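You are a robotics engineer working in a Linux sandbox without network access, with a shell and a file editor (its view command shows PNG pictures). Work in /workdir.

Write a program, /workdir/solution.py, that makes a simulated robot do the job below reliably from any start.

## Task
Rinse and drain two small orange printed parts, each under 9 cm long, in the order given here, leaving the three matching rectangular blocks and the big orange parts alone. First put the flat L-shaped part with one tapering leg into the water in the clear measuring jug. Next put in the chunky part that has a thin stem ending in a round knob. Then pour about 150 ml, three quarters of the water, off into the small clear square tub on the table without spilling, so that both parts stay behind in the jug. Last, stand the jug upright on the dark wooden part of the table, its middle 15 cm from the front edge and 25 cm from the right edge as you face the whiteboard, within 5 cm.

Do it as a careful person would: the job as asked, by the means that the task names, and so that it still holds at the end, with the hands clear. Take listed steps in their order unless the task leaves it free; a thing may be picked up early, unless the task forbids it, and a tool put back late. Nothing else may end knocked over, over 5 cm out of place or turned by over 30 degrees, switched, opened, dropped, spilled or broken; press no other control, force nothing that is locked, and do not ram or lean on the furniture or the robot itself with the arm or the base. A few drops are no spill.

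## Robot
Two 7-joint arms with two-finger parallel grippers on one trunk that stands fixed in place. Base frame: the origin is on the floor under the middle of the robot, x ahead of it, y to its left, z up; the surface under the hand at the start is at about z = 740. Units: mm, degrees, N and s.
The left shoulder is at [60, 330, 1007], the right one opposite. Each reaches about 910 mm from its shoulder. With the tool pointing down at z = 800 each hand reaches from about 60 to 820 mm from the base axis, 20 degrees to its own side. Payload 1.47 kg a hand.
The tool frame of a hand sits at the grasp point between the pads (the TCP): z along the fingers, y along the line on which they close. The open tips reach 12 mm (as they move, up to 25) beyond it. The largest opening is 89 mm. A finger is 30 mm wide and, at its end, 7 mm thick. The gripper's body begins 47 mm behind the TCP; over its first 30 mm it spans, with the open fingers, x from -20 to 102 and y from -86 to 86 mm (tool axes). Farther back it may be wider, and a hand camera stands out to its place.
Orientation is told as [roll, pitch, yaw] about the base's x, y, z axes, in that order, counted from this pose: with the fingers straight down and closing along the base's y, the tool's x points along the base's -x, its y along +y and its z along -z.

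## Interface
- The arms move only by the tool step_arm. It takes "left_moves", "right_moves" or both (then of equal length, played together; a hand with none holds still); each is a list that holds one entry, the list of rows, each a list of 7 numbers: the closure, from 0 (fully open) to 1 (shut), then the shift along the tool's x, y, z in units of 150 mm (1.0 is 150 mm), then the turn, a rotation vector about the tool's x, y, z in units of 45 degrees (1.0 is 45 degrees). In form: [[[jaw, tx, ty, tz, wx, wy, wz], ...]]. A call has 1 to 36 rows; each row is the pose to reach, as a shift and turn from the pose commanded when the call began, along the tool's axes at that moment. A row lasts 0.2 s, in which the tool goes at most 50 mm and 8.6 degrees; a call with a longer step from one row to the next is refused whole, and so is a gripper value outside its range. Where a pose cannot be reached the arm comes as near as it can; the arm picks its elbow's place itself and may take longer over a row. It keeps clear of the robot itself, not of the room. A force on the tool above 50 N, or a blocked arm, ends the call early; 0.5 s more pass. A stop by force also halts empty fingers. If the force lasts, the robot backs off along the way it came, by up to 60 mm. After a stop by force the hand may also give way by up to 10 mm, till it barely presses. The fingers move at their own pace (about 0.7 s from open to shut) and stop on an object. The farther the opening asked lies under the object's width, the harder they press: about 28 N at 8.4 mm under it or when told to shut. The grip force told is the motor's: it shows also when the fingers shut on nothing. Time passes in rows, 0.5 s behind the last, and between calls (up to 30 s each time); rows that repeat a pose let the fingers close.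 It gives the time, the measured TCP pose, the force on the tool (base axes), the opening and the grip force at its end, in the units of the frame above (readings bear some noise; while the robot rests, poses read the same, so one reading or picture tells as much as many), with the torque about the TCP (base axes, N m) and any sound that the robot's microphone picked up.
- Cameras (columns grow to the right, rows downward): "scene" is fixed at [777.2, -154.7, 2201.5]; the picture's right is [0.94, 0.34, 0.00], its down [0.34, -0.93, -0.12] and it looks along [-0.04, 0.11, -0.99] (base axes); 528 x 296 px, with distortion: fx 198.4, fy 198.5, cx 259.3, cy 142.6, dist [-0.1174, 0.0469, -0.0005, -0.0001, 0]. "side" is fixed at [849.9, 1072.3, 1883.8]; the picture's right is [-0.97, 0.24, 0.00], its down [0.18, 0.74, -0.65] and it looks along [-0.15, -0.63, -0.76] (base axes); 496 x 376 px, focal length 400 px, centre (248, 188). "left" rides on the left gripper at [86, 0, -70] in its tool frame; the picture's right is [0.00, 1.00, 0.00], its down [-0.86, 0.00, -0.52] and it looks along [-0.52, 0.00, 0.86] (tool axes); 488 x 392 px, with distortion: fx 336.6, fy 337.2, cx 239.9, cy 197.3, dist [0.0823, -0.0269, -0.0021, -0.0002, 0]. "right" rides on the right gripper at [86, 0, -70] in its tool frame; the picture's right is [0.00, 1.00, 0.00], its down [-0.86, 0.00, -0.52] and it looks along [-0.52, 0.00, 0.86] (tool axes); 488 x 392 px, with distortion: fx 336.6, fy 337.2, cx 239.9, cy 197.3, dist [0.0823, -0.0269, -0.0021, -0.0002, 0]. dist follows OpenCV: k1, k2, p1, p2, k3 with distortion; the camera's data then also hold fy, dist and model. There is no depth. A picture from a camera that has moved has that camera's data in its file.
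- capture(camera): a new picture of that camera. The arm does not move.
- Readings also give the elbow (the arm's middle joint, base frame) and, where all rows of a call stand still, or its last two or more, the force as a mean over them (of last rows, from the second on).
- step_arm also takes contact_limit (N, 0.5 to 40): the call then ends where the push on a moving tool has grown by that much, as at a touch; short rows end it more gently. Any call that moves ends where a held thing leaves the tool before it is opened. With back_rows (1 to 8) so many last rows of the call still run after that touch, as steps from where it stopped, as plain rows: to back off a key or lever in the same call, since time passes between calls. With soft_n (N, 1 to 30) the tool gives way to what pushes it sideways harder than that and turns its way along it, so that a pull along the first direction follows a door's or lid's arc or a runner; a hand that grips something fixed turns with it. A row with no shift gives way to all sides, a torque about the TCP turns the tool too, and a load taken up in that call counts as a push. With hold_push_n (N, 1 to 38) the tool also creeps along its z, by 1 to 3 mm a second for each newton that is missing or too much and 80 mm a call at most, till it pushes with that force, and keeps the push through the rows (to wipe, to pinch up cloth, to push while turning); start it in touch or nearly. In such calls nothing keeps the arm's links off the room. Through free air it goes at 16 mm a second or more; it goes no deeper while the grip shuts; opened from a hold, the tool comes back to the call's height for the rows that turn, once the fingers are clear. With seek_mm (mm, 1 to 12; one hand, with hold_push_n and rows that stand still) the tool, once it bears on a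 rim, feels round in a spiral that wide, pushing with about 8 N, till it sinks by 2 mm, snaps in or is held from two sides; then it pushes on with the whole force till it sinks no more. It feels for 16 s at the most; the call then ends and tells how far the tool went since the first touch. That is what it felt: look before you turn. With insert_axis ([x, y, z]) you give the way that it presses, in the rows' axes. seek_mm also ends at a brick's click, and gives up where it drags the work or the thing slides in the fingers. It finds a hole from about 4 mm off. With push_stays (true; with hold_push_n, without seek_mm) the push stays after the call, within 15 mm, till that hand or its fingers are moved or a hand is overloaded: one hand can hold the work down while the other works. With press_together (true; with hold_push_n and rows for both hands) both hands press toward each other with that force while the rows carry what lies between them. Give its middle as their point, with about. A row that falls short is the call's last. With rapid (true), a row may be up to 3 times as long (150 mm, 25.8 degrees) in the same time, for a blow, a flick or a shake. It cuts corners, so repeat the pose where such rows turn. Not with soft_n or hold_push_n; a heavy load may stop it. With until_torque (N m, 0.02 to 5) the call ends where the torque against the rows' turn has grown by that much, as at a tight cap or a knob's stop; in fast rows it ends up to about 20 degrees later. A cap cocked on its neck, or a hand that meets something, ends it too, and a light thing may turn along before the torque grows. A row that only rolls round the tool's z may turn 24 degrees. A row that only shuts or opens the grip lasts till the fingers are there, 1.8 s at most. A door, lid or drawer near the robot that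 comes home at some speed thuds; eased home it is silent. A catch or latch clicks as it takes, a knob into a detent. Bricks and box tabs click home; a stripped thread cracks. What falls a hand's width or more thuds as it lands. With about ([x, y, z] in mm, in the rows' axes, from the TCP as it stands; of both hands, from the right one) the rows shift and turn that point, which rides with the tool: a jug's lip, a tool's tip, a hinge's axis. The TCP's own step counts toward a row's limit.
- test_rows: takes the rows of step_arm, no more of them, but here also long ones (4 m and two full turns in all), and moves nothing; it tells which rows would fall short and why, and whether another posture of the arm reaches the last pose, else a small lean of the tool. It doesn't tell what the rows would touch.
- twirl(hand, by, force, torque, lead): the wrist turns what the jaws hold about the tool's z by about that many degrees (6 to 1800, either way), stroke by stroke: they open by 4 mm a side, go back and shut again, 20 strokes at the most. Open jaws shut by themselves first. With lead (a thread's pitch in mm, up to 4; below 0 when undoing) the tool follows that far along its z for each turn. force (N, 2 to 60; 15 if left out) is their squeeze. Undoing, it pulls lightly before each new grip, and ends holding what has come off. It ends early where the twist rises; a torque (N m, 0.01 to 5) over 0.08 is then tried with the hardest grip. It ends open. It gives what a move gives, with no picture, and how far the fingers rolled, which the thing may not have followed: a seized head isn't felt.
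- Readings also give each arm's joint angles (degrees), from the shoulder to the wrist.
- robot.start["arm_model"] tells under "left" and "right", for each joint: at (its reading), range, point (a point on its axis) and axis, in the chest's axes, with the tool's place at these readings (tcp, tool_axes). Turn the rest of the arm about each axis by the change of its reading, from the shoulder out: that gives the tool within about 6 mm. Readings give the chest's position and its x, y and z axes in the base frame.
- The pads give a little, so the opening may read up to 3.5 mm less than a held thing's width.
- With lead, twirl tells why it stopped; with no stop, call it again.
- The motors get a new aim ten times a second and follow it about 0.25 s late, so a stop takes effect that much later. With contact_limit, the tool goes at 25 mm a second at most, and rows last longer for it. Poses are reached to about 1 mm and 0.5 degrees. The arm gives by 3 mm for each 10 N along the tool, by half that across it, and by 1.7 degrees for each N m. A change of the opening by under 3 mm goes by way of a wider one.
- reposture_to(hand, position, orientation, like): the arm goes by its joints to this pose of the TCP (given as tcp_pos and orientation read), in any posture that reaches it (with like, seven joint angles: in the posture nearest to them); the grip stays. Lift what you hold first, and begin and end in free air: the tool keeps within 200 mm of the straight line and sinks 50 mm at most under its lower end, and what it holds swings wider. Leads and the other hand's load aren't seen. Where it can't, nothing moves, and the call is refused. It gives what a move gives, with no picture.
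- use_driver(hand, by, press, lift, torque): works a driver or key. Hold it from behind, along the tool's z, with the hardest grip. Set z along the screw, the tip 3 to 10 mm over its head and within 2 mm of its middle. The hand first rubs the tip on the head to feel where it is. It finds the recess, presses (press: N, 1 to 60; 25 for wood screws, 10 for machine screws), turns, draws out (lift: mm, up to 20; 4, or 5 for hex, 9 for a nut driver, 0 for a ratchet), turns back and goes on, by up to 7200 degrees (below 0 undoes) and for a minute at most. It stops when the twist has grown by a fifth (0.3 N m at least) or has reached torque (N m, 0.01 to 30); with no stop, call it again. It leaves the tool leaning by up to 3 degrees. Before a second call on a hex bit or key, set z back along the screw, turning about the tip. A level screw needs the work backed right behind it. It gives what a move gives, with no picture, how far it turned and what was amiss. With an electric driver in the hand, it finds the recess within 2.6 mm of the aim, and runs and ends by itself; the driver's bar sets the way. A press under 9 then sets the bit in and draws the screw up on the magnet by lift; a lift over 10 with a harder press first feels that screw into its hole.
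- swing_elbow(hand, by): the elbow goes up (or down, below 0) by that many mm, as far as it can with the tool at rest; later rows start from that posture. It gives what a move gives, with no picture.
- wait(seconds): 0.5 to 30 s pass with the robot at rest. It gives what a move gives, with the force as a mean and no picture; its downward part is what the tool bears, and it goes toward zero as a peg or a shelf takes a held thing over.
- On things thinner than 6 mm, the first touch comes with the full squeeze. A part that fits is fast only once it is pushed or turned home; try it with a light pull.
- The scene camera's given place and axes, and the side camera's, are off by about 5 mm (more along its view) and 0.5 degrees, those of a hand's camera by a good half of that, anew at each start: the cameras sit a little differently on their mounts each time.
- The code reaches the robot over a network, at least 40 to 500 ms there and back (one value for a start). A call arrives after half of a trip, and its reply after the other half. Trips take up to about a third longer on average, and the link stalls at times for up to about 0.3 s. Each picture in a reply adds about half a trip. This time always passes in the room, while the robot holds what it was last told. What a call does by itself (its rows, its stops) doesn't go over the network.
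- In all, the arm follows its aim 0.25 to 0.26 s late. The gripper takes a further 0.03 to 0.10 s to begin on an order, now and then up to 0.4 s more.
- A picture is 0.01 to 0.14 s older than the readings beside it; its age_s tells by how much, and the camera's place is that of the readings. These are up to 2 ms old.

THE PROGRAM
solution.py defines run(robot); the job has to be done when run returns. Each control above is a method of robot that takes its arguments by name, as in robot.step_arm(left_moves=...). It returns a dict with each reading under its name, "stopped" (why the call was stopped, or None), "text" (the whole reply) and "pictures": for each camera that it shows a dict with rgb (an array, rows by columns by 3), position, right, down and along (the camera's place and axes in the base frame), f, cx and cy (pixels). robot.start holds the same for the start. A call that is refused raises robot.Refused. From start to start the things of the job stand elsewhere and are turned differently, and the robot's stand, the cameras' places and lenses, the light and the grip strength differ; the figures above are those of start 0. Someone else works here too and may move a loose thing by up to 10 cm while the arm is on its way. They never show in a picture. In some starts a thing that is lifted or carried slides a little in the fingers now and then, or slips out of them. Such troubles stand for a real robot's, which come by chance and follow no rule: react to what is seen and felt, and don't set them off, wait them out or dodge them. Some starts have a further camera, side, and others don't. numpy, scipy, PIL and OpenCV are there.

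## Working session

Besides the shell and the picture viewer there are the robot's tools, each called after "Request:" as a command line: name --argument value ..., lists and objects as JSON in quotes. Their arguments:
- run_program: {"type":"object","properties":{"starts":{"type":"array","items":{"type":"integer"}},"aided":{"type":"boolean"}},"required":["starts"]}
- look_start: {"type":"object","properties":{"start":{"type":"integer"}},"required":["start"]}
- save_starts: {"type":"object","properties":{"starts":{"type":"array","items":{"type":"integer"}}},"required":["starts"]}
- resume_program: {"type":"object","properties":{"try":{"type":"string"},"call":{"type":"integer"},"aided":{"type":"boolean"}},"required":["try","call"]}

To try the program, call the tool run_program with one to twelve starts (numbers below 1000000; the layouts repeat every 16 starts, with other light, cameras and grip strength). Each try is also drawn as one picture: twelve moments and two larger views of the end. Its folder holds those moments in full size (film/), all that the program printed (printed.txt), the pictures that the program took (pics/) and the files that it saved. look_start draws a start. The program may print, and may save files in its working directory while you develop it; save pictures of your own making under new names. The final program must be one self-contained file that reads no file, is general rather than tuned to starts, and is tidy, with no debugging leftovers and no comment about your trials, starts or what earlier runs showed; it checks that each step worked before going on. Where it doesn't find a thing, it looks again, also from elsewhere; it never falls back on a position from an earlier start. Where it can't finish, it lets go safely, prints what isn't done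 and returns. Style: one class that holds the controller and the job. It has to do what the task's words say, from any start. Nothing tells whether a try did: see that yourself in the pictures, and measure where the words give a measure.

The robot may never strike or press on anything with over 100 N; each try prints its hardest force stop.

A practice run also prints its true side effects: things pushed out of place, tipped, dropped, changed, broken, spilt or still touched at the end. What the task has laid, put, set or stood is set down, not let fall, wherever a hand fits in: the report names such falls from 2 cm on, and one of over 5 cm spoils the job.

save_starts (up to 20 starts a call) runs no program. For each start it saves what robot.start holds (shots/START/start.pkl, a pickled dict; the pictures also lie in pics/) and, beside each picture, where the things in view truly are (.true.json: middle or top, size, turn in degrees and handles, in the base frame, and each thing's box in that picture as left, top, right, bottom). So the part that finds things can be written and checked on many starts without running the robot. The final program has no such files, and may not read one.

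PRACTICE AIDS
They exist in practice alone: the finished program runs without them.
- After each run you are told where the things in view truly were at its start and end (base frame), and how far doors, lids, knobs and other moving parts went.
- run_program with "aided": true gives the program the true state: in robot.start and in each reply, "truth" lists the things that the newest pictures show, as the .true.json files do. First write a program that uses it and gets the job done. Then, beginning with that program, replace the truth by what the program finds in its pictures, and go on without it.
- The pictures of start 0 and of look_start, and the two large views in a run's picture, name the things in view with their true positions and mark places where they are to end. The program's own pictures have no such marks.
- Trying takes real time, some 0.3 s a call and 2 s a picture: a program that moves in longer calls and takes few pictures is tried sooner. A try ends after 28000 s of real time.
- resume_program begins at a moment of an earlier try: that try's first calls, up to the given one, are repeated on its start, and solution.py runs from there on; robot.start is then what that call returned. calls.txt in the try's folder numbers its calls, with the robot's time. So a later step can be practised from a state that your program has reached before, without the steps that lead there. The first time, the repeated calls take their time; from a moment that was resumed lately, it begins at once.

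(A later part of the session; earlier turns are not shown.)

```bash
cd /workdir && cat src/a_head.py src/b_cam.py src/b_models.py src/b_see.py
```

```text
"""Rinse two printed parts in a measuring jug, pour most of the water off and stand the jug aside.

Lengths are in mm, angles in degrees and forces in N. A pose is a 4 x 4 matrix in the base frame.
"""
import itertools

import cv2
import numpy as np
from scipy.optimize import minimize
from scipy.spatial import ConvexHull
from scipy.spatial.transform import Rotation

# The job.
POUR_ML = 150.0
NEWTON_PER_ML = 0.00981
GOAL_FROM_CORNER = (150.0, 250.0, 0.0)

# The room.
TABLE_Z = 740.0
TRAVEL_Z = 1010.0                       # the tool crosses the table at this height or above
TABLE_AREA = ((200, -700), (1000, 800))
WOOD_AREA = ((240, -600), (660, 700))
UP = np.array([0.0, 0.0, 1.0])

# The hands. Places are in the tool frame.
HANDS = ("left", "right")
ZERO_ORIENTATION = np.diag([-1.0, 1.0, -1.0])
CAMERA_PLACE = np.array([86.0, 0.0, -70.0])
CAMERA_AXES = np.array([[0.0, 1.0, 0.0], [-0.855, 0.0, -0.518], [-0.518, 0.0, 0.855]])
FULL_OPENING = 89.0
TOUCH = 4.0                             # a careful move ends at this force
HAND_BALLS = np.array([[0, 30, 5, 22], [0, -30, 5, 22], [0, 45, -40, 32], [0, -45, -40, 32], [0, 0, -90, 52],
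                       [0, 0, -150, 50], [0, 0, -210, 50], [80, 25, -75, 32], [80, -25, -75, 32]], float)

# Views, as the hand, its camera's place and the place on the table that it looks at.
WOOD_VIEWS = (("left", (520, 170, 1340), (420, 150)), ("right", (520, -130, 1340), (420, -110)),
              ("left", (520, 420, 1340), (420, 420)), ("right", (520, -380, 1340), (420, -380)))
BENCH_VIEWS = (("left", (520, 340, 1230), (690, 330)), ("right", (540, -180, 1230), (730, -130)),
               ("left", (620, 130, 1280), (760, 100)), ("left", (560, 560, 1280), (720, 600)),
               ("right", (540, -400, 1280), (720, -400)))
CORNER_VIEWS = (("right", (470, -500, 1280), (350, -500)), ("right", (450, -680, 1280), (330, -700)),
                ("right", (520, -330, 1280), (400, -320)))
RESTING_VIEWS = {"left": ((430, 560, 1230), (430, 220, TABLE_Z), 20), "right": ((430, -560, 1230), (430, -140, TABLE_Z), -20)}

# The jug, from the middle of its foot, with x toward the spout.
JUG_HEIGHT = 145.0
JUG_LIP = np.array([72.0, 0.0, JUG_HEIGHT])
JUG_MIDDLE = np.array([-7.0, 0.0, 0.0])  # between the middle of its foot and that of its outline
RELEASE_Z = TABLE_Z + 121               # the knuckles stay just over the rim
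HANDLE_WIDTH = 21.5
HANDLE_OPENING = 72.0
HANDLE_GRIPS = ((0.0, 25, (-77, 0, 130)), (0.1, 15, (-73, 0, 130)), (0.3, 0, (-69, 0, 133)))  # cost, lean and place
LIFT = 120.0
CARRY_TILT = 20.0                       # carried a little tipped, the jug twists the grip less
DRY_TILT = 50.0                         # no water leaves the jug yet
FIRST_TILT = 68.0                       # about half of the pour is out
LIKELY_TILT = 81.0                      # the arm must be able to tip this far
MOST_TILT = 88.0
TUB_HEIGHT = 85.0


def unit(vector):
    vector = np.asarray(vector, float)
    return vector / np.linalg.norm(vector)


def turn(axis, degrees):
    """The pose that only turns, about "x", "y" or "z"."""
    pose = np.eye(4)
    pose[:3, :3] = Rotation.from_euler(axis, degrees, degrees=True).as_matrix()
    return pose


def shift(vector):
    """The pose that only shifts."""
    pose = np.eye(4)
    pose[:len(vector), 3] = vector
    return pose


def standing(x, y, yaw):
    """The pose of a thing that stands on the table."""
    return shift([x, y, TABLE_Z]) @ turn("z", yaw)


def apply(pose, points):
    return np.asarray(points, float) @ pose[:3, :3].T + pose[:3, 3]


def heading(vector):
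    return float(np.degrees(np.arctan2(vector[1], vector[0])))


def wrap(degrees):
    return (degrees + 180.0) % 360.0 - 180.0


def apart(a, b):
    """The distance between two poses as seen from above."""
    return float(np.linalg.norm(a[:2, 3] - b[:2, 3]))


def gap(a, b):
    """The distance and the angle between two poses."""
    cosine = (np.trace(a[:3, :3].T @ b[:3, :3]) - 1) / 2
    return float(np.linalg.norm(a[:3, 3] - b[:3, 3])), float(np.degrees(np.arccos(np.clip(cosine, -1, 1))))


def blend(a, b, share):
    """The pose that share of the straight way from a to b."""
    twist = Rotation.from_matrix(a[:3, :3].T @ b[:3, :3]).as_rotvec()
    pose = shift(a[:3, 3] + share * (b[:3, 3] - a[:3, 3]))
    pose[:3, :3] = a[:3, :3] @ Rotation.from_rotvec(share * twist).as_matrix()
    return pose


def around(pose, reach):
    """The corners of a square of the table round a pose."""
    return pose[:2, 3] - reach, pose[:2, 3] + reach


def tool_pose(place, azimuth, lean=0.0):
    """Fingers down, then leaned toward the azimuth, with the hand camera on that side."""
    return shift(place) @ turn("z", azimuth) @ turn("y", -lean) @ turn("x", 180)


def viewing_pose(eye, target, azimuth):
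    """The tool pose whose camera looks from eye at target, the picture's top toward the azimuth."""
    along = unit(np.subtract(target, eye))
    right = unit(np.cross(along, turn("z", azimuth)[:3, 0]))
    pose = np.eye(4)
    pose[:3, :3] = Rotation.from_matrix(np.column_stack([right, np.cross(along, right), along]) @ CAMERA_AXES).as_matrix()
    pose[:3, 3] = eye - pose[:3, :3] @ CAMERA_PLACE
    return pose


def pouring_pose(tub, azimuth, tilt):
    """The jug tipped toward the azimuth, its lip over the tub and as low as its wall allows."""
    height = np.interp(tilt, [20, 35, 45, 55, 62, 75], [155, 90, 60, 42, 33, 28])
    over = shift(tub[:3, 3] + UP * (TUB_HEIGHT + height)) @ turn("z", azimuth)
    return over @ shift([-8, 0, 0]) @ turn("y", tilt) @ shift(-JUG_LIP)


def carrying_path(start, end, swing, steps=8):
    """Jug poses from start to end, turning by swing about the vertical."""
    unturned = shift(end[:3, 3]) @ turn("z", -swing) @ shift(-end[:3, 3]) @ end
    path = []
    for share in np.linspace(0, 1, steps + 1):
        pose = blend(start, unturned, share)
        pose[:3, :3] = turn("z", share * swing)[:3, :3] @ pose[:3, :3]
        path.append(pose)
    return path


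def project(picture, points):
    """Pixels of points in the base frame."""
    axes = np.array([picture["right"], picture["down"], picture["along"]])
    local = (np.asarray(points, float) - picture["position"]) @ axes.T
    depth = np.maximum(local[..., 2], 1e-3)
    x, y = np.clip(local[..., 0] / depth, -1.5, 1.5), np.clip(local[..., 1] / depth, -1.2, 1.2)
    k1, k2, p1, p2, k3 = picture.get("dist", np.zeros(5))
    r = x * x + y * y
    radial = 1 + r * (k1 + r * (k2 + r * k3))
    u = x * radial + 2 * p1 * x * y + p2 * (r + 2 * x * x)
    v = y * radial + p1 * (r + 2 * y * y) + 2 * p2 * x * y
    return np.stack([u * picture["f"] + picture["cx"], v * picture.get("fy", picture["f"]) + picture["cy"]], -1)


def on_level(picture, pixel, height):
    """The point at a height that a pixel shows."""
    lens = np.array([[picture["f"], 0, picture["cx"]], [0, picture.get("fy", picture["f"]), picture["cy"]], [0, 0, 1]])
    x, y = cv2.undistortPoints(np.array([[pixel]], float), lens, np.array(picture.get("dist", np.zeros(5))))[0, 0]
    ray = x * np.array(picture["right"]) + y * np.array(picture["down"]) + picture["along"]
    return picture["position"] + ray * (height - picture["position"][2]) / ray[2]


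def rounded(x, y, half_x, half_y, radius, steps=4):
    """The outline of a rectangle with round corners."""
    angles = np.radians(np.arange(4)[:, None] * 90 + np.linspace(0, 90, steps))
    signs = np.array([[1, 1], [-1, 1], [-1, -1], [1, -1]])[:, None]
    arcs = radius * np.stack([np.cos(angles), np.sin(angles)], -1)
    return ([x, y] + signs * [half_x - radius, half_y - radius] + arcs).reshape(-1, 2)


def disc(x, y, radius, steps=10):
    return rounded(x, y, radius, radius, radius, steps)


def solid(*levels):
    """The corners of a convex body from pairs of a height and an outline."""
    return np.concatenate([np.column_stack([outline, np.full(len(outline), z)]) for z, outline in levels])


def printed_part(name, *prisms):
    """A part made of prisms, each an outline and a height, about its centre of mass."""
    bodies, skin, masses, centres = [], [], [], []
    for outline, height in prisms:
        outline = np.array(outline, float)
        moments = cv2.moments(outline.astype(np.float32))
        masses.append(moments["m00"] * height)
        centres.append([moments["m10"] / moments["m00"], moments["m01"] / moments["m00"], height / 2])
        bodies.append(solid((0, outline), (height, outline)))
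        ring = np.concatenate([np.linspace(a, b, int(np.linalg.norm(b - a) / 2) + 1, endpoint=False)
                               for a, b in zip(outline, np.roll(outline, -1, 0))])
        skin.append(solid(*((z, ring) for z in np.linspace(0, height, int(height / 4) + 2))))
    centre = np.average(centres, 0, masses)
    bodies = [body - centre for body in bodies]
    return {"name": name, "bodies": bodies, "skin": np.concatenate(skin) - centre,
            "rests": resting_poses(np.concatenate(bodies))}


def resting_poses(corners):
    """The poses in which a body lies firmly on the plane z = 0, the one on its base first."""
    poses = []
    for *down, offset in sorted(ConvexHull(corners).equations.tolist(), key=lambda face: face[2]):
        pose = shift(-offset * UP)
        pose[:3, :3] = Rotation.align_vectors([-UP], [down])[0].as_matrix()
        placed = apply(pose, corners)
        foot = cv2.convexHull(placed[placed[:, 2] < 0.3, :2].astype(np.float32))
        if cv2.pointPolygonTest(foot, (0, 0), True) > 1.5 and all(pose[2, :3] @ known[2, :3] < 0.98 for known in poses):
            poses.append(pose)
    return poses


def rest_of(part, pose):
    """The resting pose of a part that has the same side down as a pose."""
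    return max(part["rests"], key=lambda rest: rest[2, :3] @ pose[2, :3])


def pinches(points):
    """Firm pinches of a part that lies on z = 0 round the origin, as cost, tool pose, width and opening."""
    found = []
    for azimuth, lean in itertools.product(range(0, 360, 3), (0, 20, 40, 55)):
        level = points @ turn("z", azimuth)[:3, :3]
        for offset in range(-32, 33, 4):
            tips = turn("z", azimuth) @ tool_pose([offset, 0, 3.5 + 15 * np.sin(np.radians(lean))], 0, lean)
            x, _, z = ((points - tips[:3, 3]) @ tips[:3, :3]).T
            between, beside = level[(z < -1.5) & (np.abs(x) < 13)], level[(z < -1.5) & (np.abs(x) < 20), 1]
            if len(between) < 40 or np.ptp(beside) > 72:
                continue
            low, high = between[:, 1].min(), between[:, 1].max()
            first, second = between[between[:, 1] < low + 1.3, ::2], between[between[:, 1] > high - 1.3, ::2]
            facing = np.minimum(first.max(0), second.max(0)) - np.maximum(first.min(0), second.min(0))
            if facing.min() < 2:
                continue
            cost = (0.6 * (1 - np.minimum(facing / 11, 1).prod()) + abs(offset) / 70 + (lean / 92) ** 2
                    + ((high - low) / 82) ** 4 + 0.08 * max(0, np.ptp(beside) - (high - low) - 2))
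            finger_reach = np.sqrt(55 ** 2 - ((high - low) / 2 - 9) ** 2) - 30
            opening = min(FULL_OPENING, np.ptp(beside) + 22)
            found.append((cost, tips @ shift([0, -(low + high) / 2, -finger_reach]), high - low, opening))
    distinct = []
    for pinch in sorted(found, key=lambda pinch: pinch[0]):
        if pinch[0] < 1.4 and all(d > 14 or angle > 16 for d, angle in (gap(pinch[1], kept[1]) for kept in distinct)):
            distinct.append(pinch)
    return distinct


JUG = {"name": "the jug",
       "bodies": [solid((0, disc(0, 0, 50)), (JUG_HEIGHT, disc(0, 0, 60))),
                  solid((75, [(55, 0)]), (JUG_HEIGHT, [(45, 39), (45, -39), (69, 10), (69, -10), JUG_LIP[:2]])),
                  solid((124, rounded(-75, 0, 23, 10.8, 1)), (136, rounded(-71, 0, 19, 10.8, 1))),
                  solid((32, rounded(-92, 0, 4, 8.8, 3)), (124, rounded(-93, 0, 5, 10.8, 3)))],
       "search yaws": (0,), "fit yaws": range(0, 360, 5)}
TUB = {"name": "the tub",
       "bodies": [solid((0, rounded(0, 0, 28.5, 28.5, 10)), (TUB_HEIGHT, rounded(0, 0, 38, 38, 15)))],
       "search yaws": (0, 30, 60), "fit yaws": range(0, 90, 10)}
PARTS = (printed_part("the flat L-shaped part",
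                      ([(-33, 16), (-33, 23), (-22.5, 29), (31.5, 3), (33.5, -10), (5.5, -12.5), (-27.7, 9.7)], 15),
                      ([(33.5, -10), (11.8, -34), (2.7, -30), (1.8, -27), (5.5, -11), (30, -8)], 15)),
         printed_part("the chunky part with the knob",
                      (rounded(0, -24, 22.8, 8.7, 4), 25.5), (rounded(12, 2, 9.2, 30, 8.7), 11), (disc(12, 22, 7.5, 4), 18)))


def sample(image, pixels, outside=0.0):
    """The image's values at an array of pixels."""
    places = pixels.reshape(-1, pixels.shape[-2], 2).astype(np.float32)
    return cv2.remap(image, places, None, cv2.INTER_LINEAR, borderValue=outside).reshape(pixels.shape[:-1])


def flatten(picture, image, pose, half, step):
    """A square of the image laid on the xy plane of a pose, with rows along x and columns along y."""
    span = np.arange(-half, half + step / 2, step)
    x, y = np.meshgrid(span, span, indexing="ij")
    return sample(image, project(picture, apply(pose, np.stack([x, y, 0 * x], -1))))


def log_colours(picture, blur):
    return np.log(cv2.GaussianBlur(picture["rgb"].astype(np.float32), (0, 0), blur) + 6)


def climb(score, sizes):
    """The values near zero at which a score is highest, and that score."""
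    simplex = np.vstack([np.zeros(len(sizes)), np.diag(sizes)])
    found = minimize(lambda values: -score(values), simplex[0], method="Nelder-Mead",
                     options=dict(initial_simplex=simplex, xatol=0.15, fatol=1e-3, maxfev=100 * len(sizes)))
    return found.x, -found.fun


def nudge(pose, values):
    """The pose shifted in x and y and turned about the vertical."""
    return shift(pose[:3, 3] + [values[0], values[1], 0]) @ turn("z", values[2]) @ shift(-pose[:3, 3]) @ pose


def find_corner(picture):
    """The contrast and the pose of the table's front right corner: the floor is redder than the dark wood."""
    colours = log_colours(picture, 1.0)
    redness = colours[..., 0] - colours[..., 2]
    centre = on_level(picture, (picture["cx"], picture["cy"]), TABLE_Z)

    def mean(flat, x0, x1, y0, y1):
        box = cv2.blur(flat, ((y1 - y0) // 2, (x1 - x0) // 2), anchor=(0, 0), borderType=cv2.BORDER_CONSTANT)
        return np.roll(box, (-x0 // 2, -y0 // 2), (0, 1))

    found = []
    for yaw in np.arange(-12, 12.1, 1.0):
        frame = standing(*centre[:2], yaw)
        flat = flatten(picture, redness, frame, 330, 2.0)
        seen = mean(flatten(picture, np.ones_like(redness), frame, 330, 2.0), -24, 160, -20, 34) > 0.99
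        side = np.clip(mean(flat, 0, 6, -6, 0) - mean(flat, 0, 6, 0, 6), -0.4, 0.4)
        front = np.clip(mean(flat, -10, 0, 0, 4) - mean(flat, 0, 10, 0, 4), -0.4, 0.4)
        side, front, beyond = mean(side, 0, 220, 0, 2), mean(front, 0, 2, 4, 34), mean(side, -26, -8, 0, 2)
        contrast = seen * (np.minimum(side, 1.5 * front - np.abs(beyond)) + side)
        cell = np.unravel_index(np.argmax(contrast), contrast.shape)
        found.append((contrast[cell], frame @ shift(2.0 * np.array(cell) - 331)))
    return max(found, key=lambda match: match[0])


def silhouette(picture, bodies, pose, spacing):
    """Points on the outline of joined convex bodies, and the outline's outward normals in the picture."""
    placed = [apply(pose, body) for body in bodies]
    pixels = [project(picture, body).astype(np.float32) for body in placed]
    hulls = [cv2.convexHull(flat, returnPoints=False)[:, 0] for flat in pixels]
    points, normals = [], []
    for n, (body, flat, hull) in enumerate(zip(placed, pixels, hulls)):
        loop = np.r_[hull, hull[0]]
        sides = np.diff(flat[loop], axis=0)
        lengths = np.linalg.norm(sides, axis=1) + 1e-6
        ends, count = np.r_[0, np.cumsum(lengths)], int(lengths.sum() / spacing) + 1
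        at = np.interp((np.arange(count) + 0.5) / count * ends[-1], ends, np.arange(len(loop)))
        side, share = at.astype(int), at[:, None] % 1
        on_hull = body[loop[side]] * (1 - share) + body[loop[side + 1]] * share
        outward = sides[side][:, ::-1] * [1, -1] / lengths[side, None]
        probes = project(picture, on_hull) + 1.5 * outward
        free = np.ones(len(at), bool)
        for other in set(range(len(bodies))) - {n}:
            corners = pixels[other][hulls[other]]
            edges, to_probe = np.roll(corners, -1, 0) - corners, probes[:, None] - corners
            free &= (edges[:, 0] * to_probe[..., 1] - edges[:, 1] * to_probe[..., 0]).min(1) < 0
        points.append(on_hull[free])
        normals.append(outward[free])
    return np.concatenate(points), np.concatenate(normals)


def softened(picture, figure, place, blur):
    """The figure blurred by about so many mm at a place, and that blur in pixels."""
    pixels = float(np.clip(blur * picture["f"] / np.linalg.norm(place - picture["position"]), 0.8, 6))
    return cv2.GaussianBlur(figure, (0, 0), pixels), pixels


def edge_support(picture, figure, blur, points, normals):
    """The share of an outline at which the figure is brighter inside than outside."""
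    pixels = project(picture, points)
    step = sample(figure, pixels - 1.4 * blur * normals, np.nan) - sample(figure, pixels + 1.4 * blur * normals, np.nan)
    return np.maximum(np.nan_to_num(step / (np.abs(step) + 0.15)), -0.2).mean(-1)


def fit_outline(picture, figure, bodies, pose, blurs=(3.0, 1.2), moved=nudge, sizes=(1.3, 1.3, 2)):
    """Fits the outline of bodies to the figure. Gives the support and the pose."""
    for blur in blurs:
        soft, pixels = softened(picture, figure, apply(pose, bodies[0].mean(0)), blur)
        values, support = climb(lambda values: edge_support(
            picture, soft, pixels, *silhouette(picture, bodies, moved(pose, values), 2.5 * pixels)), blur * np.array(sizes))
        pose = moved(pose, values)
    return support, pose


def search_outline(picture, figure, bodies, poses, places):
    """Tries each pose round each place of the table. Gives pairs of support and pose, the best first."""
    offsets = np.array([(x, y, 0) for x in range(-22, 23, 4) for y in range(-22, 23, 4)], float)
    found = []
    for place in places:
        soft, pixels = softened(picture, figure, apply(standing(*place, 0), bodies[0].mean(0)), 3.0)
        for pose in standing(*place, 0) @ np.array(poses):
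            points, normals = silhouette(picture, bodies, pose, 3 * pixels)
            support = edge_support(picture, soft, pixels, points + offsets[:, None], normals)
            found.append((support.max(), shift(offsets[support.argmax()]) @ pose))
    return ranked(found)


def ranked(matches):
    return sorted(matches, key=lambda match: -match[0])


def cheapest(choices):
    return min(choices, key=lambda choice: choice[0])


def places_in(picture, low, high):
    """A grid of table places between two corners, as far as the picture shows them."""
    places = np.array(list(itertools.product(*(np.arange(a + 24, b + 24, 48) for a, b in zip(low, high)))))
    pixels = project(picture, np.column_stack([places, np.full(len(places), TABLE_Z)]))
    return places[np.all((pixels > -10) & (pixels < np.add(picture["rgb"].shape[1::-1], 10)), 1)]


def paleness(picture):
    """A figure in which clear things stand out from the dark wood."""
    return log_colours(picture, 0.5)[..., 2].copy()


def orange(picture, purity=0.5):
    """A figure that is one on orange plastic, which pales in glaring light, and zero elsewhere."""
    red, green, blue = cv2.GaussianBlur(picture["rgb"].astype(np.float32), (0, 0), 0.6).transpose(2, 0, 1)
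    plain = (red - blue > purity * red + 12) & (green < 0.7 * red)
    glaring = (red > 240) & (red - blue > 80) & (red - green > 40)
    return ((plain | glaring) & (green > 0.24 * red)).astype(np.float32)


def find_vessel(picture, vessel, low, high):
    """The best match of an upright vessel between two corners of the table. Gives the support and the pose."""
    figure, bodies = paleness(picture), vessel["bodies"]
    poses = [turn("z", yaw) for yaw in vessel["search yaws"]]
    fits = [(0.0, None)]
    for _, pose in search_outline(picture, figure, bodies[:1], poses, places_in(picture, low, high))[:2]:
        pose = fit_outline(picture, figure, bodies[:1], pose, (2.5,))[1]
        soft, pixels = softened(picture, figure, pose[:3, 3], 2.5)
        turned = [pose @ turn("z", yaw) for yaw in vessel["fit yaws"]]
        supports = [edge_support(picture, soft, pixels, *silhouette(picture, bodies, p, 2 * pixels)) for p in turned]
        fits.append(fit_outline(picture, figure, bodies, turned[np.argmax(supports)]))
    return ranked(fits)[0]


def find_part(picture, part, rests, low, high):
    """Matches of a part between two corners of the table, as pairs of support and pose, the best first."""
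    mask = orange(picture)
    places = [place for place in places_in(picture, low, high)
              if flatten(picture, mask, standing(*place, 0) @ shift(10 * UP), 24, 4).mean() > 0.08]
    poses = [turn("z", yaw) @ rest for rest in rests for yaw in range(0, 360, 12)]
    fits, tried = [], []
    for _, pose in search_outline(picture, 0.3 * mask, part["bodies"], poses, places)[:60]:
        if len(tried) < 4 + len(rests) and all(d > 12 or angle > 30 for d, angle in (gap(pose, p) for p in tried)):
            tried.append(pose)
            fits.append(fit_outline(picture, 0.3 * mask, part["bodies"], pose, (2.0, 1.0), sizes=(1.3, 1.3, 3)))
    return ranked(fits)




def clutter_round(picture, part, pose):
    """A figure that is one on the dark and the orange things round a part."""
    grey = cv2.GaussianBlur(picture["rgb"].mean(2).astype(np.float32), (0, 0), 0.8)
    ground = np.percentile(flatten(picture, grey, standing(*pose[:2, 3], 0), 60, 3), 60)
    figure = np.maximum(orange(picture), grey < 0.35 * ground).astype(np.float32)
    for body in part["bodies"]:
        outline = cv2.convexHull(project(picture, apply(pose, body)).round().astype(np.int32))
        cv2.fillConvexPoly(figure, outline, 0)
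        cv2.polylines(figure, [outline], True, 0, 5)
    return figure


def orange_in(picture, jug):
    """The area in square mm that orange things cover on the water in the jug."""
    flat = flatten(picture, orange(picture, 0.3), jug @ shift(35 * UP), 56, 2.0)
    x, y = np.meshgrid(*[np.linspace(-56, 56, len(flat))] * 2)
    return 4.0 * float(flat[np.hypot(x, y) < 56].sum())
```

```bash
cd /workdir && cat src/c_motion.py src/d_moves.py src/e_look.py
```

```text
class JugRinser:
    """The controller of both arms and the job that it does."""

    def __init__(self, robot):
        self.robot = robot
        self.readings = robot.start
        self.models = robot.start["arm_model"]
        self.chest = np.array(robot.start["chest position"], float)
        self.closure = {hand: 0.0 for hand in HANDS}
        self.working = "left"
        self.table_views = itertools.cycle(BENCH_VIEWS + WOOD_VIEWS)
        self.known_pinches = {}
        self.jug = self.tub = None
        self.jug_in_the_way = True
        self.alarms = {"jug": 0, "tub": 0}
        self.watchers = {}
        self.drained_weight = None

    # ------------------------------------------------------------------ readings

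    def pose(self, hand):
        pose = shift(self.readings[hand + "_tcp_pos"])
        angles = self.readings[hand + "_orientation"]
        pose[:3, :3] = Rotation.from_euler("xyz", angles, degrees=True).as_matrix() @ ZERO_ORIENTATION
        return pose

    def joints(self, hand):
        return np.array(self.readings[hand + "_joint angles"], float)

    def opening(self, hand):
        return self.readings[hand + "_gripper_width"]

    def weigh(self, hand, seconds):
        """The mean downward force on the tool."""
        self.readings = self.robot.wait(seconds=seconds)
        return -self.readings[hand + "_mean force"][2]

    def holds_something(self, hand):
        return self.closure[hand] == 1 and self.opening(hand) > 5

    def from_shoulder(self, hand, pose):
        """The level way from the arm's shoulder to the wrist, for a tool pose."""
        return (apply(pose, [0, 0, -170]) - self.chest - self.models[hand]["point"][0])[:2]

    @staticmethod
    def other(hand):
        return HANDS[hand == "left"]

    # ------------------------------------------------------------------ kinematics

    def forward(self, hand, joints):
        """Tool places, tool axes, joint places and joint axes for rows of joint angles."""
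        model, count = self.models[hand], len(joints)
        rotation, offset = np.tile(np.eye(3), (count, 1, 1)), np.tile(self.chest, (count, 1))
        places, axes = np.empty((count, 7, 3)), np.empty((count, 7, 3))
        for j in range(7):
            axis, point = unit(model["axis"][j]), np.array(model["point"][j])
            places[:, j], axes[:, j] = rotation @ point + offset, rotation @ axis
            cross = np.cross(np.eye(3), axis)
            angle = np.radians(joints[:, j] - model["at"][j])[:, None, None]
            rotation = rotation @ (np.eye(3) + np.sin(angle) * cross + (1 - np.cos(angle)) * (cross @ cross))
            offset = places[:, j] - rotation @ point
        return rotation @ model["tcp"] + offset, rotation @ np.transpose(model["tool_axes"]), places, axes

    def solve(self, hand, poses, joints, rounds, centring=0.0):
        """Brings each row of joint angles to its pose. Gives the angles and their strain."""
        low, high = np.transpose(self.models[hand]["range"])
        for left in range(rounds, -1, -1):
            tcp, tool, places, axes = self.forward(hand, joints)
            twist = Rotation.from_matrix(poses[..., :3, :3] @ tool.transpose(0, 2, 1)).as_rotvec()
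            error = np.hstack([(poses[..., :3, 3] - tcp) / 250, twist])
            if left == 0:
                break
            jacobian = np.concatenate([np.cross(axes, tcp[:, None] - places) / 250, axes], 2)
            inverse = jacobian @ np.linalg.inv(jacobian.transpose(0, 2, 1) @ jacobian + 2e-3 * np.eye(6))
            pull = -centring * (left > 5) * ((2 * joints - low - high) / (high - low)) ** 3
            step = pull + np.einsum("nij,nj->ni", inverse, error - np.einsum("nij,ni->nj", jacobian, pull))
            step /= np.maximum(1, np.abs(step).max(1, keepdims=True) / 0.35)
            joints = np.clip(joints + np.degrees(step), low, high)
        missed = np.linalg.norm(error, axis=1) > 0.012
        return joints, self.strain(hand, joints, places) + 10.0 * missed

    def strain(self, hand, joints, places):
        """How near postures are to a limit or a collision: 0 is at ease, 1 is too near."""
        low, high = np.transpose(self.models[hand]["range"])
        elbow, wrist, flange = places[:, 3], places[:, 5], places[:, 6]
        links = np.stack([elbow, (elbow + wrist) / 2, wrist, flange], 1)
        others = self.forward(self.other(hand), self.joints(self.other(hand))[None])[2][0]
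        terms = [(35 - np.minimum(joints - low, high - joints).min(1)) / 27,
                 (62 - joints[:, 3]) / 27, (joints[:, 3] - 138) / 24,
                 (35 - joints[:, 5]) / 75, (np.abs(joints[:, 2]) - 25) / 70,
                 (1100 - elbow[:, 2]) / 150, (TABLE_Z + 150 - wrist[:, 2]) / 55,
                 (200 - np.linalg.norm(links[..., :2], axis=2).min(1)) / 70,
                 (200 - np.linalg.norm(links[:, :, None] - others[:2], axis=3).min((1, 2))) / 50,
                 (95 - self.clearance(links).min(1)) / 30]
        return np.linalg.norm(np.maximum(terms, 0), ord=4, axis=0)

    def clearance(self, points):
        """How far points are from the vessels that stand on the table."""
        columns = [] if self.tub is None else [(self.tub, 48, TUB_HEIGHT)]
        if self.jug is not None and self.jug_in_the_way:
            columns += [(self.jug, 66, JUG_HEIGHT), (self.jug @ shift([-80, 0, 0]), 22, JUG_HEIGHT)]
        distances = [np.full(points.shape[:-1], 500.0)]
        for foot, radius, height in columns:
            aside = np.linalg.norm(points[..., :2] - foot[:2, 3], axis=-1) - radius
            distances.append(np.hypot(np.maximum(aside, 0), np.maximum(points[..., 2] - TABLE_Z - height, 0)))
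        return np.min(distances, 0)

    def postures(self, hand, poses):
        """Several postures for each pose, from spread guesses. Gives angles and strains by pose."""
        sense = np.sign(self.models[hand]["axis"][0][2])
        seeds = np.array([[0, 15, 0, 100, roll, 60, spin] for roll, spin in
                          ((0, 0), (0, 120), (0, -120), (60, -110), (-60, 110), (60, 60), (-60, -60))], float)
        joints = np.tile(np.vstack([seeds, self.joints(hand)]), (len(poses), 1, 1))
        for rows, pose in zip(joints, poses):
            rows[:-1, 0] = sense * heading(self.from_shoulder(hand, pose))
        joints, strain = self.solve(hand, np.repeat(poses, len(seeds) + 1, 0), joints.reshape(-1, 7), 30, centring=0.2)
        return joints.reshape(len(poses), -1, 7), strain.reshape(len(poses), -1)

    def track(self, hand, joints, paths):
        """Follows one path of poses from each posture. Gives the last angles and the worst strain."""
        worst = np.zeros(len(joints))
        for poses in np.swapaxes(paths, 0, 1):
            joints, strain = self.solve(hand, poses, joints, 5)
            worst = np.maximum(worst, strain)
        return joints, worst

    def easiest(self, options, hands=HANDS):
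        """Picks from options that each begin with a cost and a path of tool poses.

        Gives the hand, its posture at the beginning of the path and the option, or None if all are too hard.
        """
        choices = []
        for hand in hands if options else ():
            paths = np.array([option[1] for option in options])
            joints = self.postures(hand, paths[:, 0])[0]
            each = joints.shape[1]
            joints = joints.reshape(-1, 7)
            strain = self.track(hand, joints, np.repeat(paths, each, 0))[1]
            costs = (np.repeat([option[0] for option in options], each) + strain + 10 * (strain > 1.1)
                     + np.abs(joints - self.joints(hand)).max(1) / 800 + 0.2 * (hand != self.working))
            if costs.min() < 10:
                choices.append((costs.min(), hand, joints[costs.argmin()], options[costs.argmin() // each]))
        return cheapest(choices)[1:] if choices else None
    # ------------------------------------------------------------------ moving

    def rows(self, hand, poses):
        """The rows of step_arm that lead through poses."""
        back = np.linalg.inv(self.pose(hand))
        steps = [back @ pose for pose in poses]
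        return [[self.closure[hand], *(step[:3, 3] / 150).tolist(),
                 *(Rotation.from_matrix(step[:3, :3]).as_rotvec(degrees=True) / 45).tolist()] for step in steps]

    def step(self, hand, poses, **options):
        """One call of step_arm. Gives why it was stopped, or None."""
        self.readings = self.robot.step_arm(**{hand + "_moves": [self.rows(hand, poses)]}, **options)
        return self.readings["stopped"]

    def move(self, hand, path, speed=220.0, spin=38.0, **options):
        """Goes through the poses of path, easing in and out. Gives why it was stopped, or None."""
        path = [self.pose(hand), *path]
        gaps = np.array([gap(a, b) for a, b in zip(path, path[1:])])
        times = np.r_[0, np.cumsum((gaps / [speed, spin]).max(1) + 1e-6)]
        calls = int(max(times[-1] / 6.4, gaps[:, 1].sum() / 170)) + 1
        count = int(np.ceil(times[-1] / calls / 0.2)) + 3
        pace = np.minimum(4, np.minimum(np.arange(1, count + 1), np.arange(count, 0, -1)))
        for call in range(calls):
            moments = (call + np.cumsum(pace) / pace.sum()) * times[-1] / calls
            places = np.minimum(np.interp(moments, times, np.arange(len(path))), len(path) - 1 - 1e-9)
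            poses = [blend(path[int(at)], path[int(at) + 1], at % 1) for at in places]
            stopped = self.step(hand, poses, **options)
            distance, angle = gap(self.pose(hand), poses[-1])
            if stopped or distance > 12 or angle > 4:
                return stopped or "the arm fell short"
        return None

    def feel(self, hand, path, speed=25.0, **options):
        """Moves slowly and stops at a touch. Gives why it was stopped, or None."""
        return self.move(hand, path, speed, contact_limit=TOUCH, **options)

    def set_opening(self, hand, width):
        self.closure[hand] = float(np.clip(1 - width / FULL_OPENING, 0, 1))
        self.step(hand, [self.pose(hand)])
        return self.opening(hand)

    def raised(self, hand, pose):
        """The pose lifted to travel height and drawn in as far as the arm's reach needs it."""
        if pose[2, 3] >= TRAVEL_Z:
            return pose
        outward = self.from_shoulder(hand, pose)
        return shift([*(unit(outward) * min(0, 610 - np.linalg.norm(outward))), TRAVEL_Z - pose[2, 3]]) @ pose

    def travel(self, hand, pose, joints=None):
        """Crosses the table to a pose, at travel height and into an easy posture. Tells whether it got there."""
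        if self.pose(hand)[2, 3] < TRAVEL_Z - 15 and self.move(hand, [self.raised(hand, self.pose(hand))]):
            return False
        if joints is None:
            options, strains = (a[0] for a in self.postures(hand, [pose]))
            joints = options[np.argmin(strains + np.abs(options - self.joints(hand)).max(1) / 800)]
        high = self.raised(hand, pose)
        like, strain = self.solve(hand, high, joints[None], 10)
        if strain[0] > 5:
            return False
        line = [blend(self.pose(hand), high, share) for share in np.linspace(0, 1, 9)[1:]]
        end, strain = self.track(hand, self.joints(hand)[None], np.array([line]))
        if strain[0] > 0.9 or np.abs(end - like).max() > 20:
            if not self.reposture(hand, high, like[0]) and strain[0] > 5:
                return False
        if max(gap(self.pose(hand), high)) > 2 and self.move(hand, [high]):
            return False
        return pose is high or self.feel(hand, [pose]) is None

    def reposture(self, hand, pose, joints):
        """Goes to a pose by the joints. Tells whether the robot took the call."""
        angles = Rotation.from_matrix(pose[:3, :3] @ ZERO_ORIENTATION).as_euler("xyz", degrees=True)
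        try:
            self.readings = self.robot.reposture_to(hand=hand, position=pose[:3, 3].tolist(),
                                                    orientation=angles.tolist(), like=joints.tolist())
        except self.robot.Refused:
            return False
        return True

    def park(self, hand):
        """Takes a hand out of the way, to where it watches the dark wood."""
        resting = viewing_pose(*RESTING_VIEWS[hand])
        if max(gap(self.pose(hand), resting)) > 10:
            self.travel(hand, resting)

    def go(self, hand, pose, joints=None):
        """Parks the other hand and travels. Tells whether it got there."""
        self.park(self.other(hand))
        self.working = hand
        return self.travel(hand, pose, joints)

    # ------------------------------------------------------------------ looking

    def look(self, camera):
        return self.robot.capture(camera=camera)["pictures"][camera]

    def views(self, views):
        """A picture from each of the views that can be reached."""
        for hand, eye, target in views:
            if self.go(hand, viewing_pose(eye, (*target, TABLE_Z), 0)):
                yield self.look(hand)

    def look_down(self, pose):
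        """A picture from above of the table round a pose. A hand that holds a part keeps it near."""
        target = np.array([*pose[:2, 3], TABLE_Z + 60])
        options = [(abs(ahead - 40) / 400, [viewing_pose(target + turn("z", azimuth)[:3, 0] * ahead + 340 * UP, target, azimuth)])
                   for azimuth in range(-90, 91, 30) for ahead in (40, -40, -140, -260)]
        choice = self.easiest(options, [hand for hand in HANDS if not self.holds_something(self.other(hand))])
        if choice:
            hand, joints, (_, path) = choice
            self.go(hand, path[0], joints)
        return self.look(self.working)

    def locate(self, vessel, near):
        """Measures a vessel from above, searching the wood if it is not near a pose. Gives its pose and the picture."""
        spotted = (find_vessel(picture, vessel, *WOOD_AREA) for picture in self.views(WOOD_VIEWS))
        for support, pose in itertools.chain([] if near is None else [(1.0, near)], spotted):
            for _ in range(3):
                if support < 0.42:
                    break
                aim, picture = pose, self.look_down(pose)
                support, pose = find_vessel(picture, vessel, *around(aim, 150))
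                if support > 0.42 and apart(pose, aim) < 45:
                    return pose, picture
        raise RuntimeError(f"{vessel['name']} is not to be seen standing on the table")

    def measure_jug(self):
        """Measures the jug anew. Gives the orange area in it."""
        last, (self.jug, picture) = self.jug, self.locate(JUG, self.jug)
        if last is not None and apart(last, self.jug) > 12:
            self.alarms["jug"] = 0
        return orange_in(picture, self.jug)

    def watch_tub(self, hand):
        """Notes the cameras that stand still and see the tub while a hand pours, and by how much each is off."""
        self.park(self.other(hand))
        self.watchers = {}
        for camera in sorted(set(self.robot.start["pictures"]) - {hand}):
            support, pose = find_vessel(self.look(camera), TUB, *around(self.tub, 50))
            if support > 0.42 and apart(pose, self.tub) < 30:
                self.watchers[camera] = pose[:3, 3] - self.tub[:3, 3]

    def sight_tub(self):
        """The matches of the tub in the cameras that watch it."""
        for camera, error in self.watchers.items():
            support, pose = find_vessel(self.look(camera), TUB, *around(self.tub, 130))
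            if support > 0.55:
                yield support, shift(-error) @ pose

    def heed(self, name, in_place):
        """Tells whether to go on after a check. A check that has twice raised a false alarm is overruled."""
        self.alarms[name] += not in_place
        return in_place or self.alarms[name] > 2

    def jug_is_still_there(self, hand):
        support, pose = find_vessel(self.look(hand), JUG, *around(self.jug, 130))
        return self.heed("jug", support > 0.18 and apart(pose, self.jug) < 12)

    def tub_is_still_there(self):
        return self.heed("tub", any(apart(pose, self.tub) < 10 for _, pose in self.sight_tub()))

    def find_goal(self):
        """The place for the jug, from the table's front right corner as seen in two views."""
        for picture in self.views(CORNER_VIEWS):
            contrast, corner = find_corner(picture)
            if contrast > 0.15 and np.all(corner[:2, 3] < self.jug[:2, 3] - [50, 0]):
                place = corner[:2, 3]
                for second in self.views([("right", (*(place + [200, 40]), 1260), place + [80, 30])]):
                    contrast, again = find_corner(second)
                    if contrast > 0.15 and apart(corner, again) < 25:
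                        return (apply(corner, GOAL_FROM_CORNER) + apply(again, GOAL_FROM_CORNER))[:2] / 2
        raise RuntimeError("the table's front right corner is not to be seen")
```

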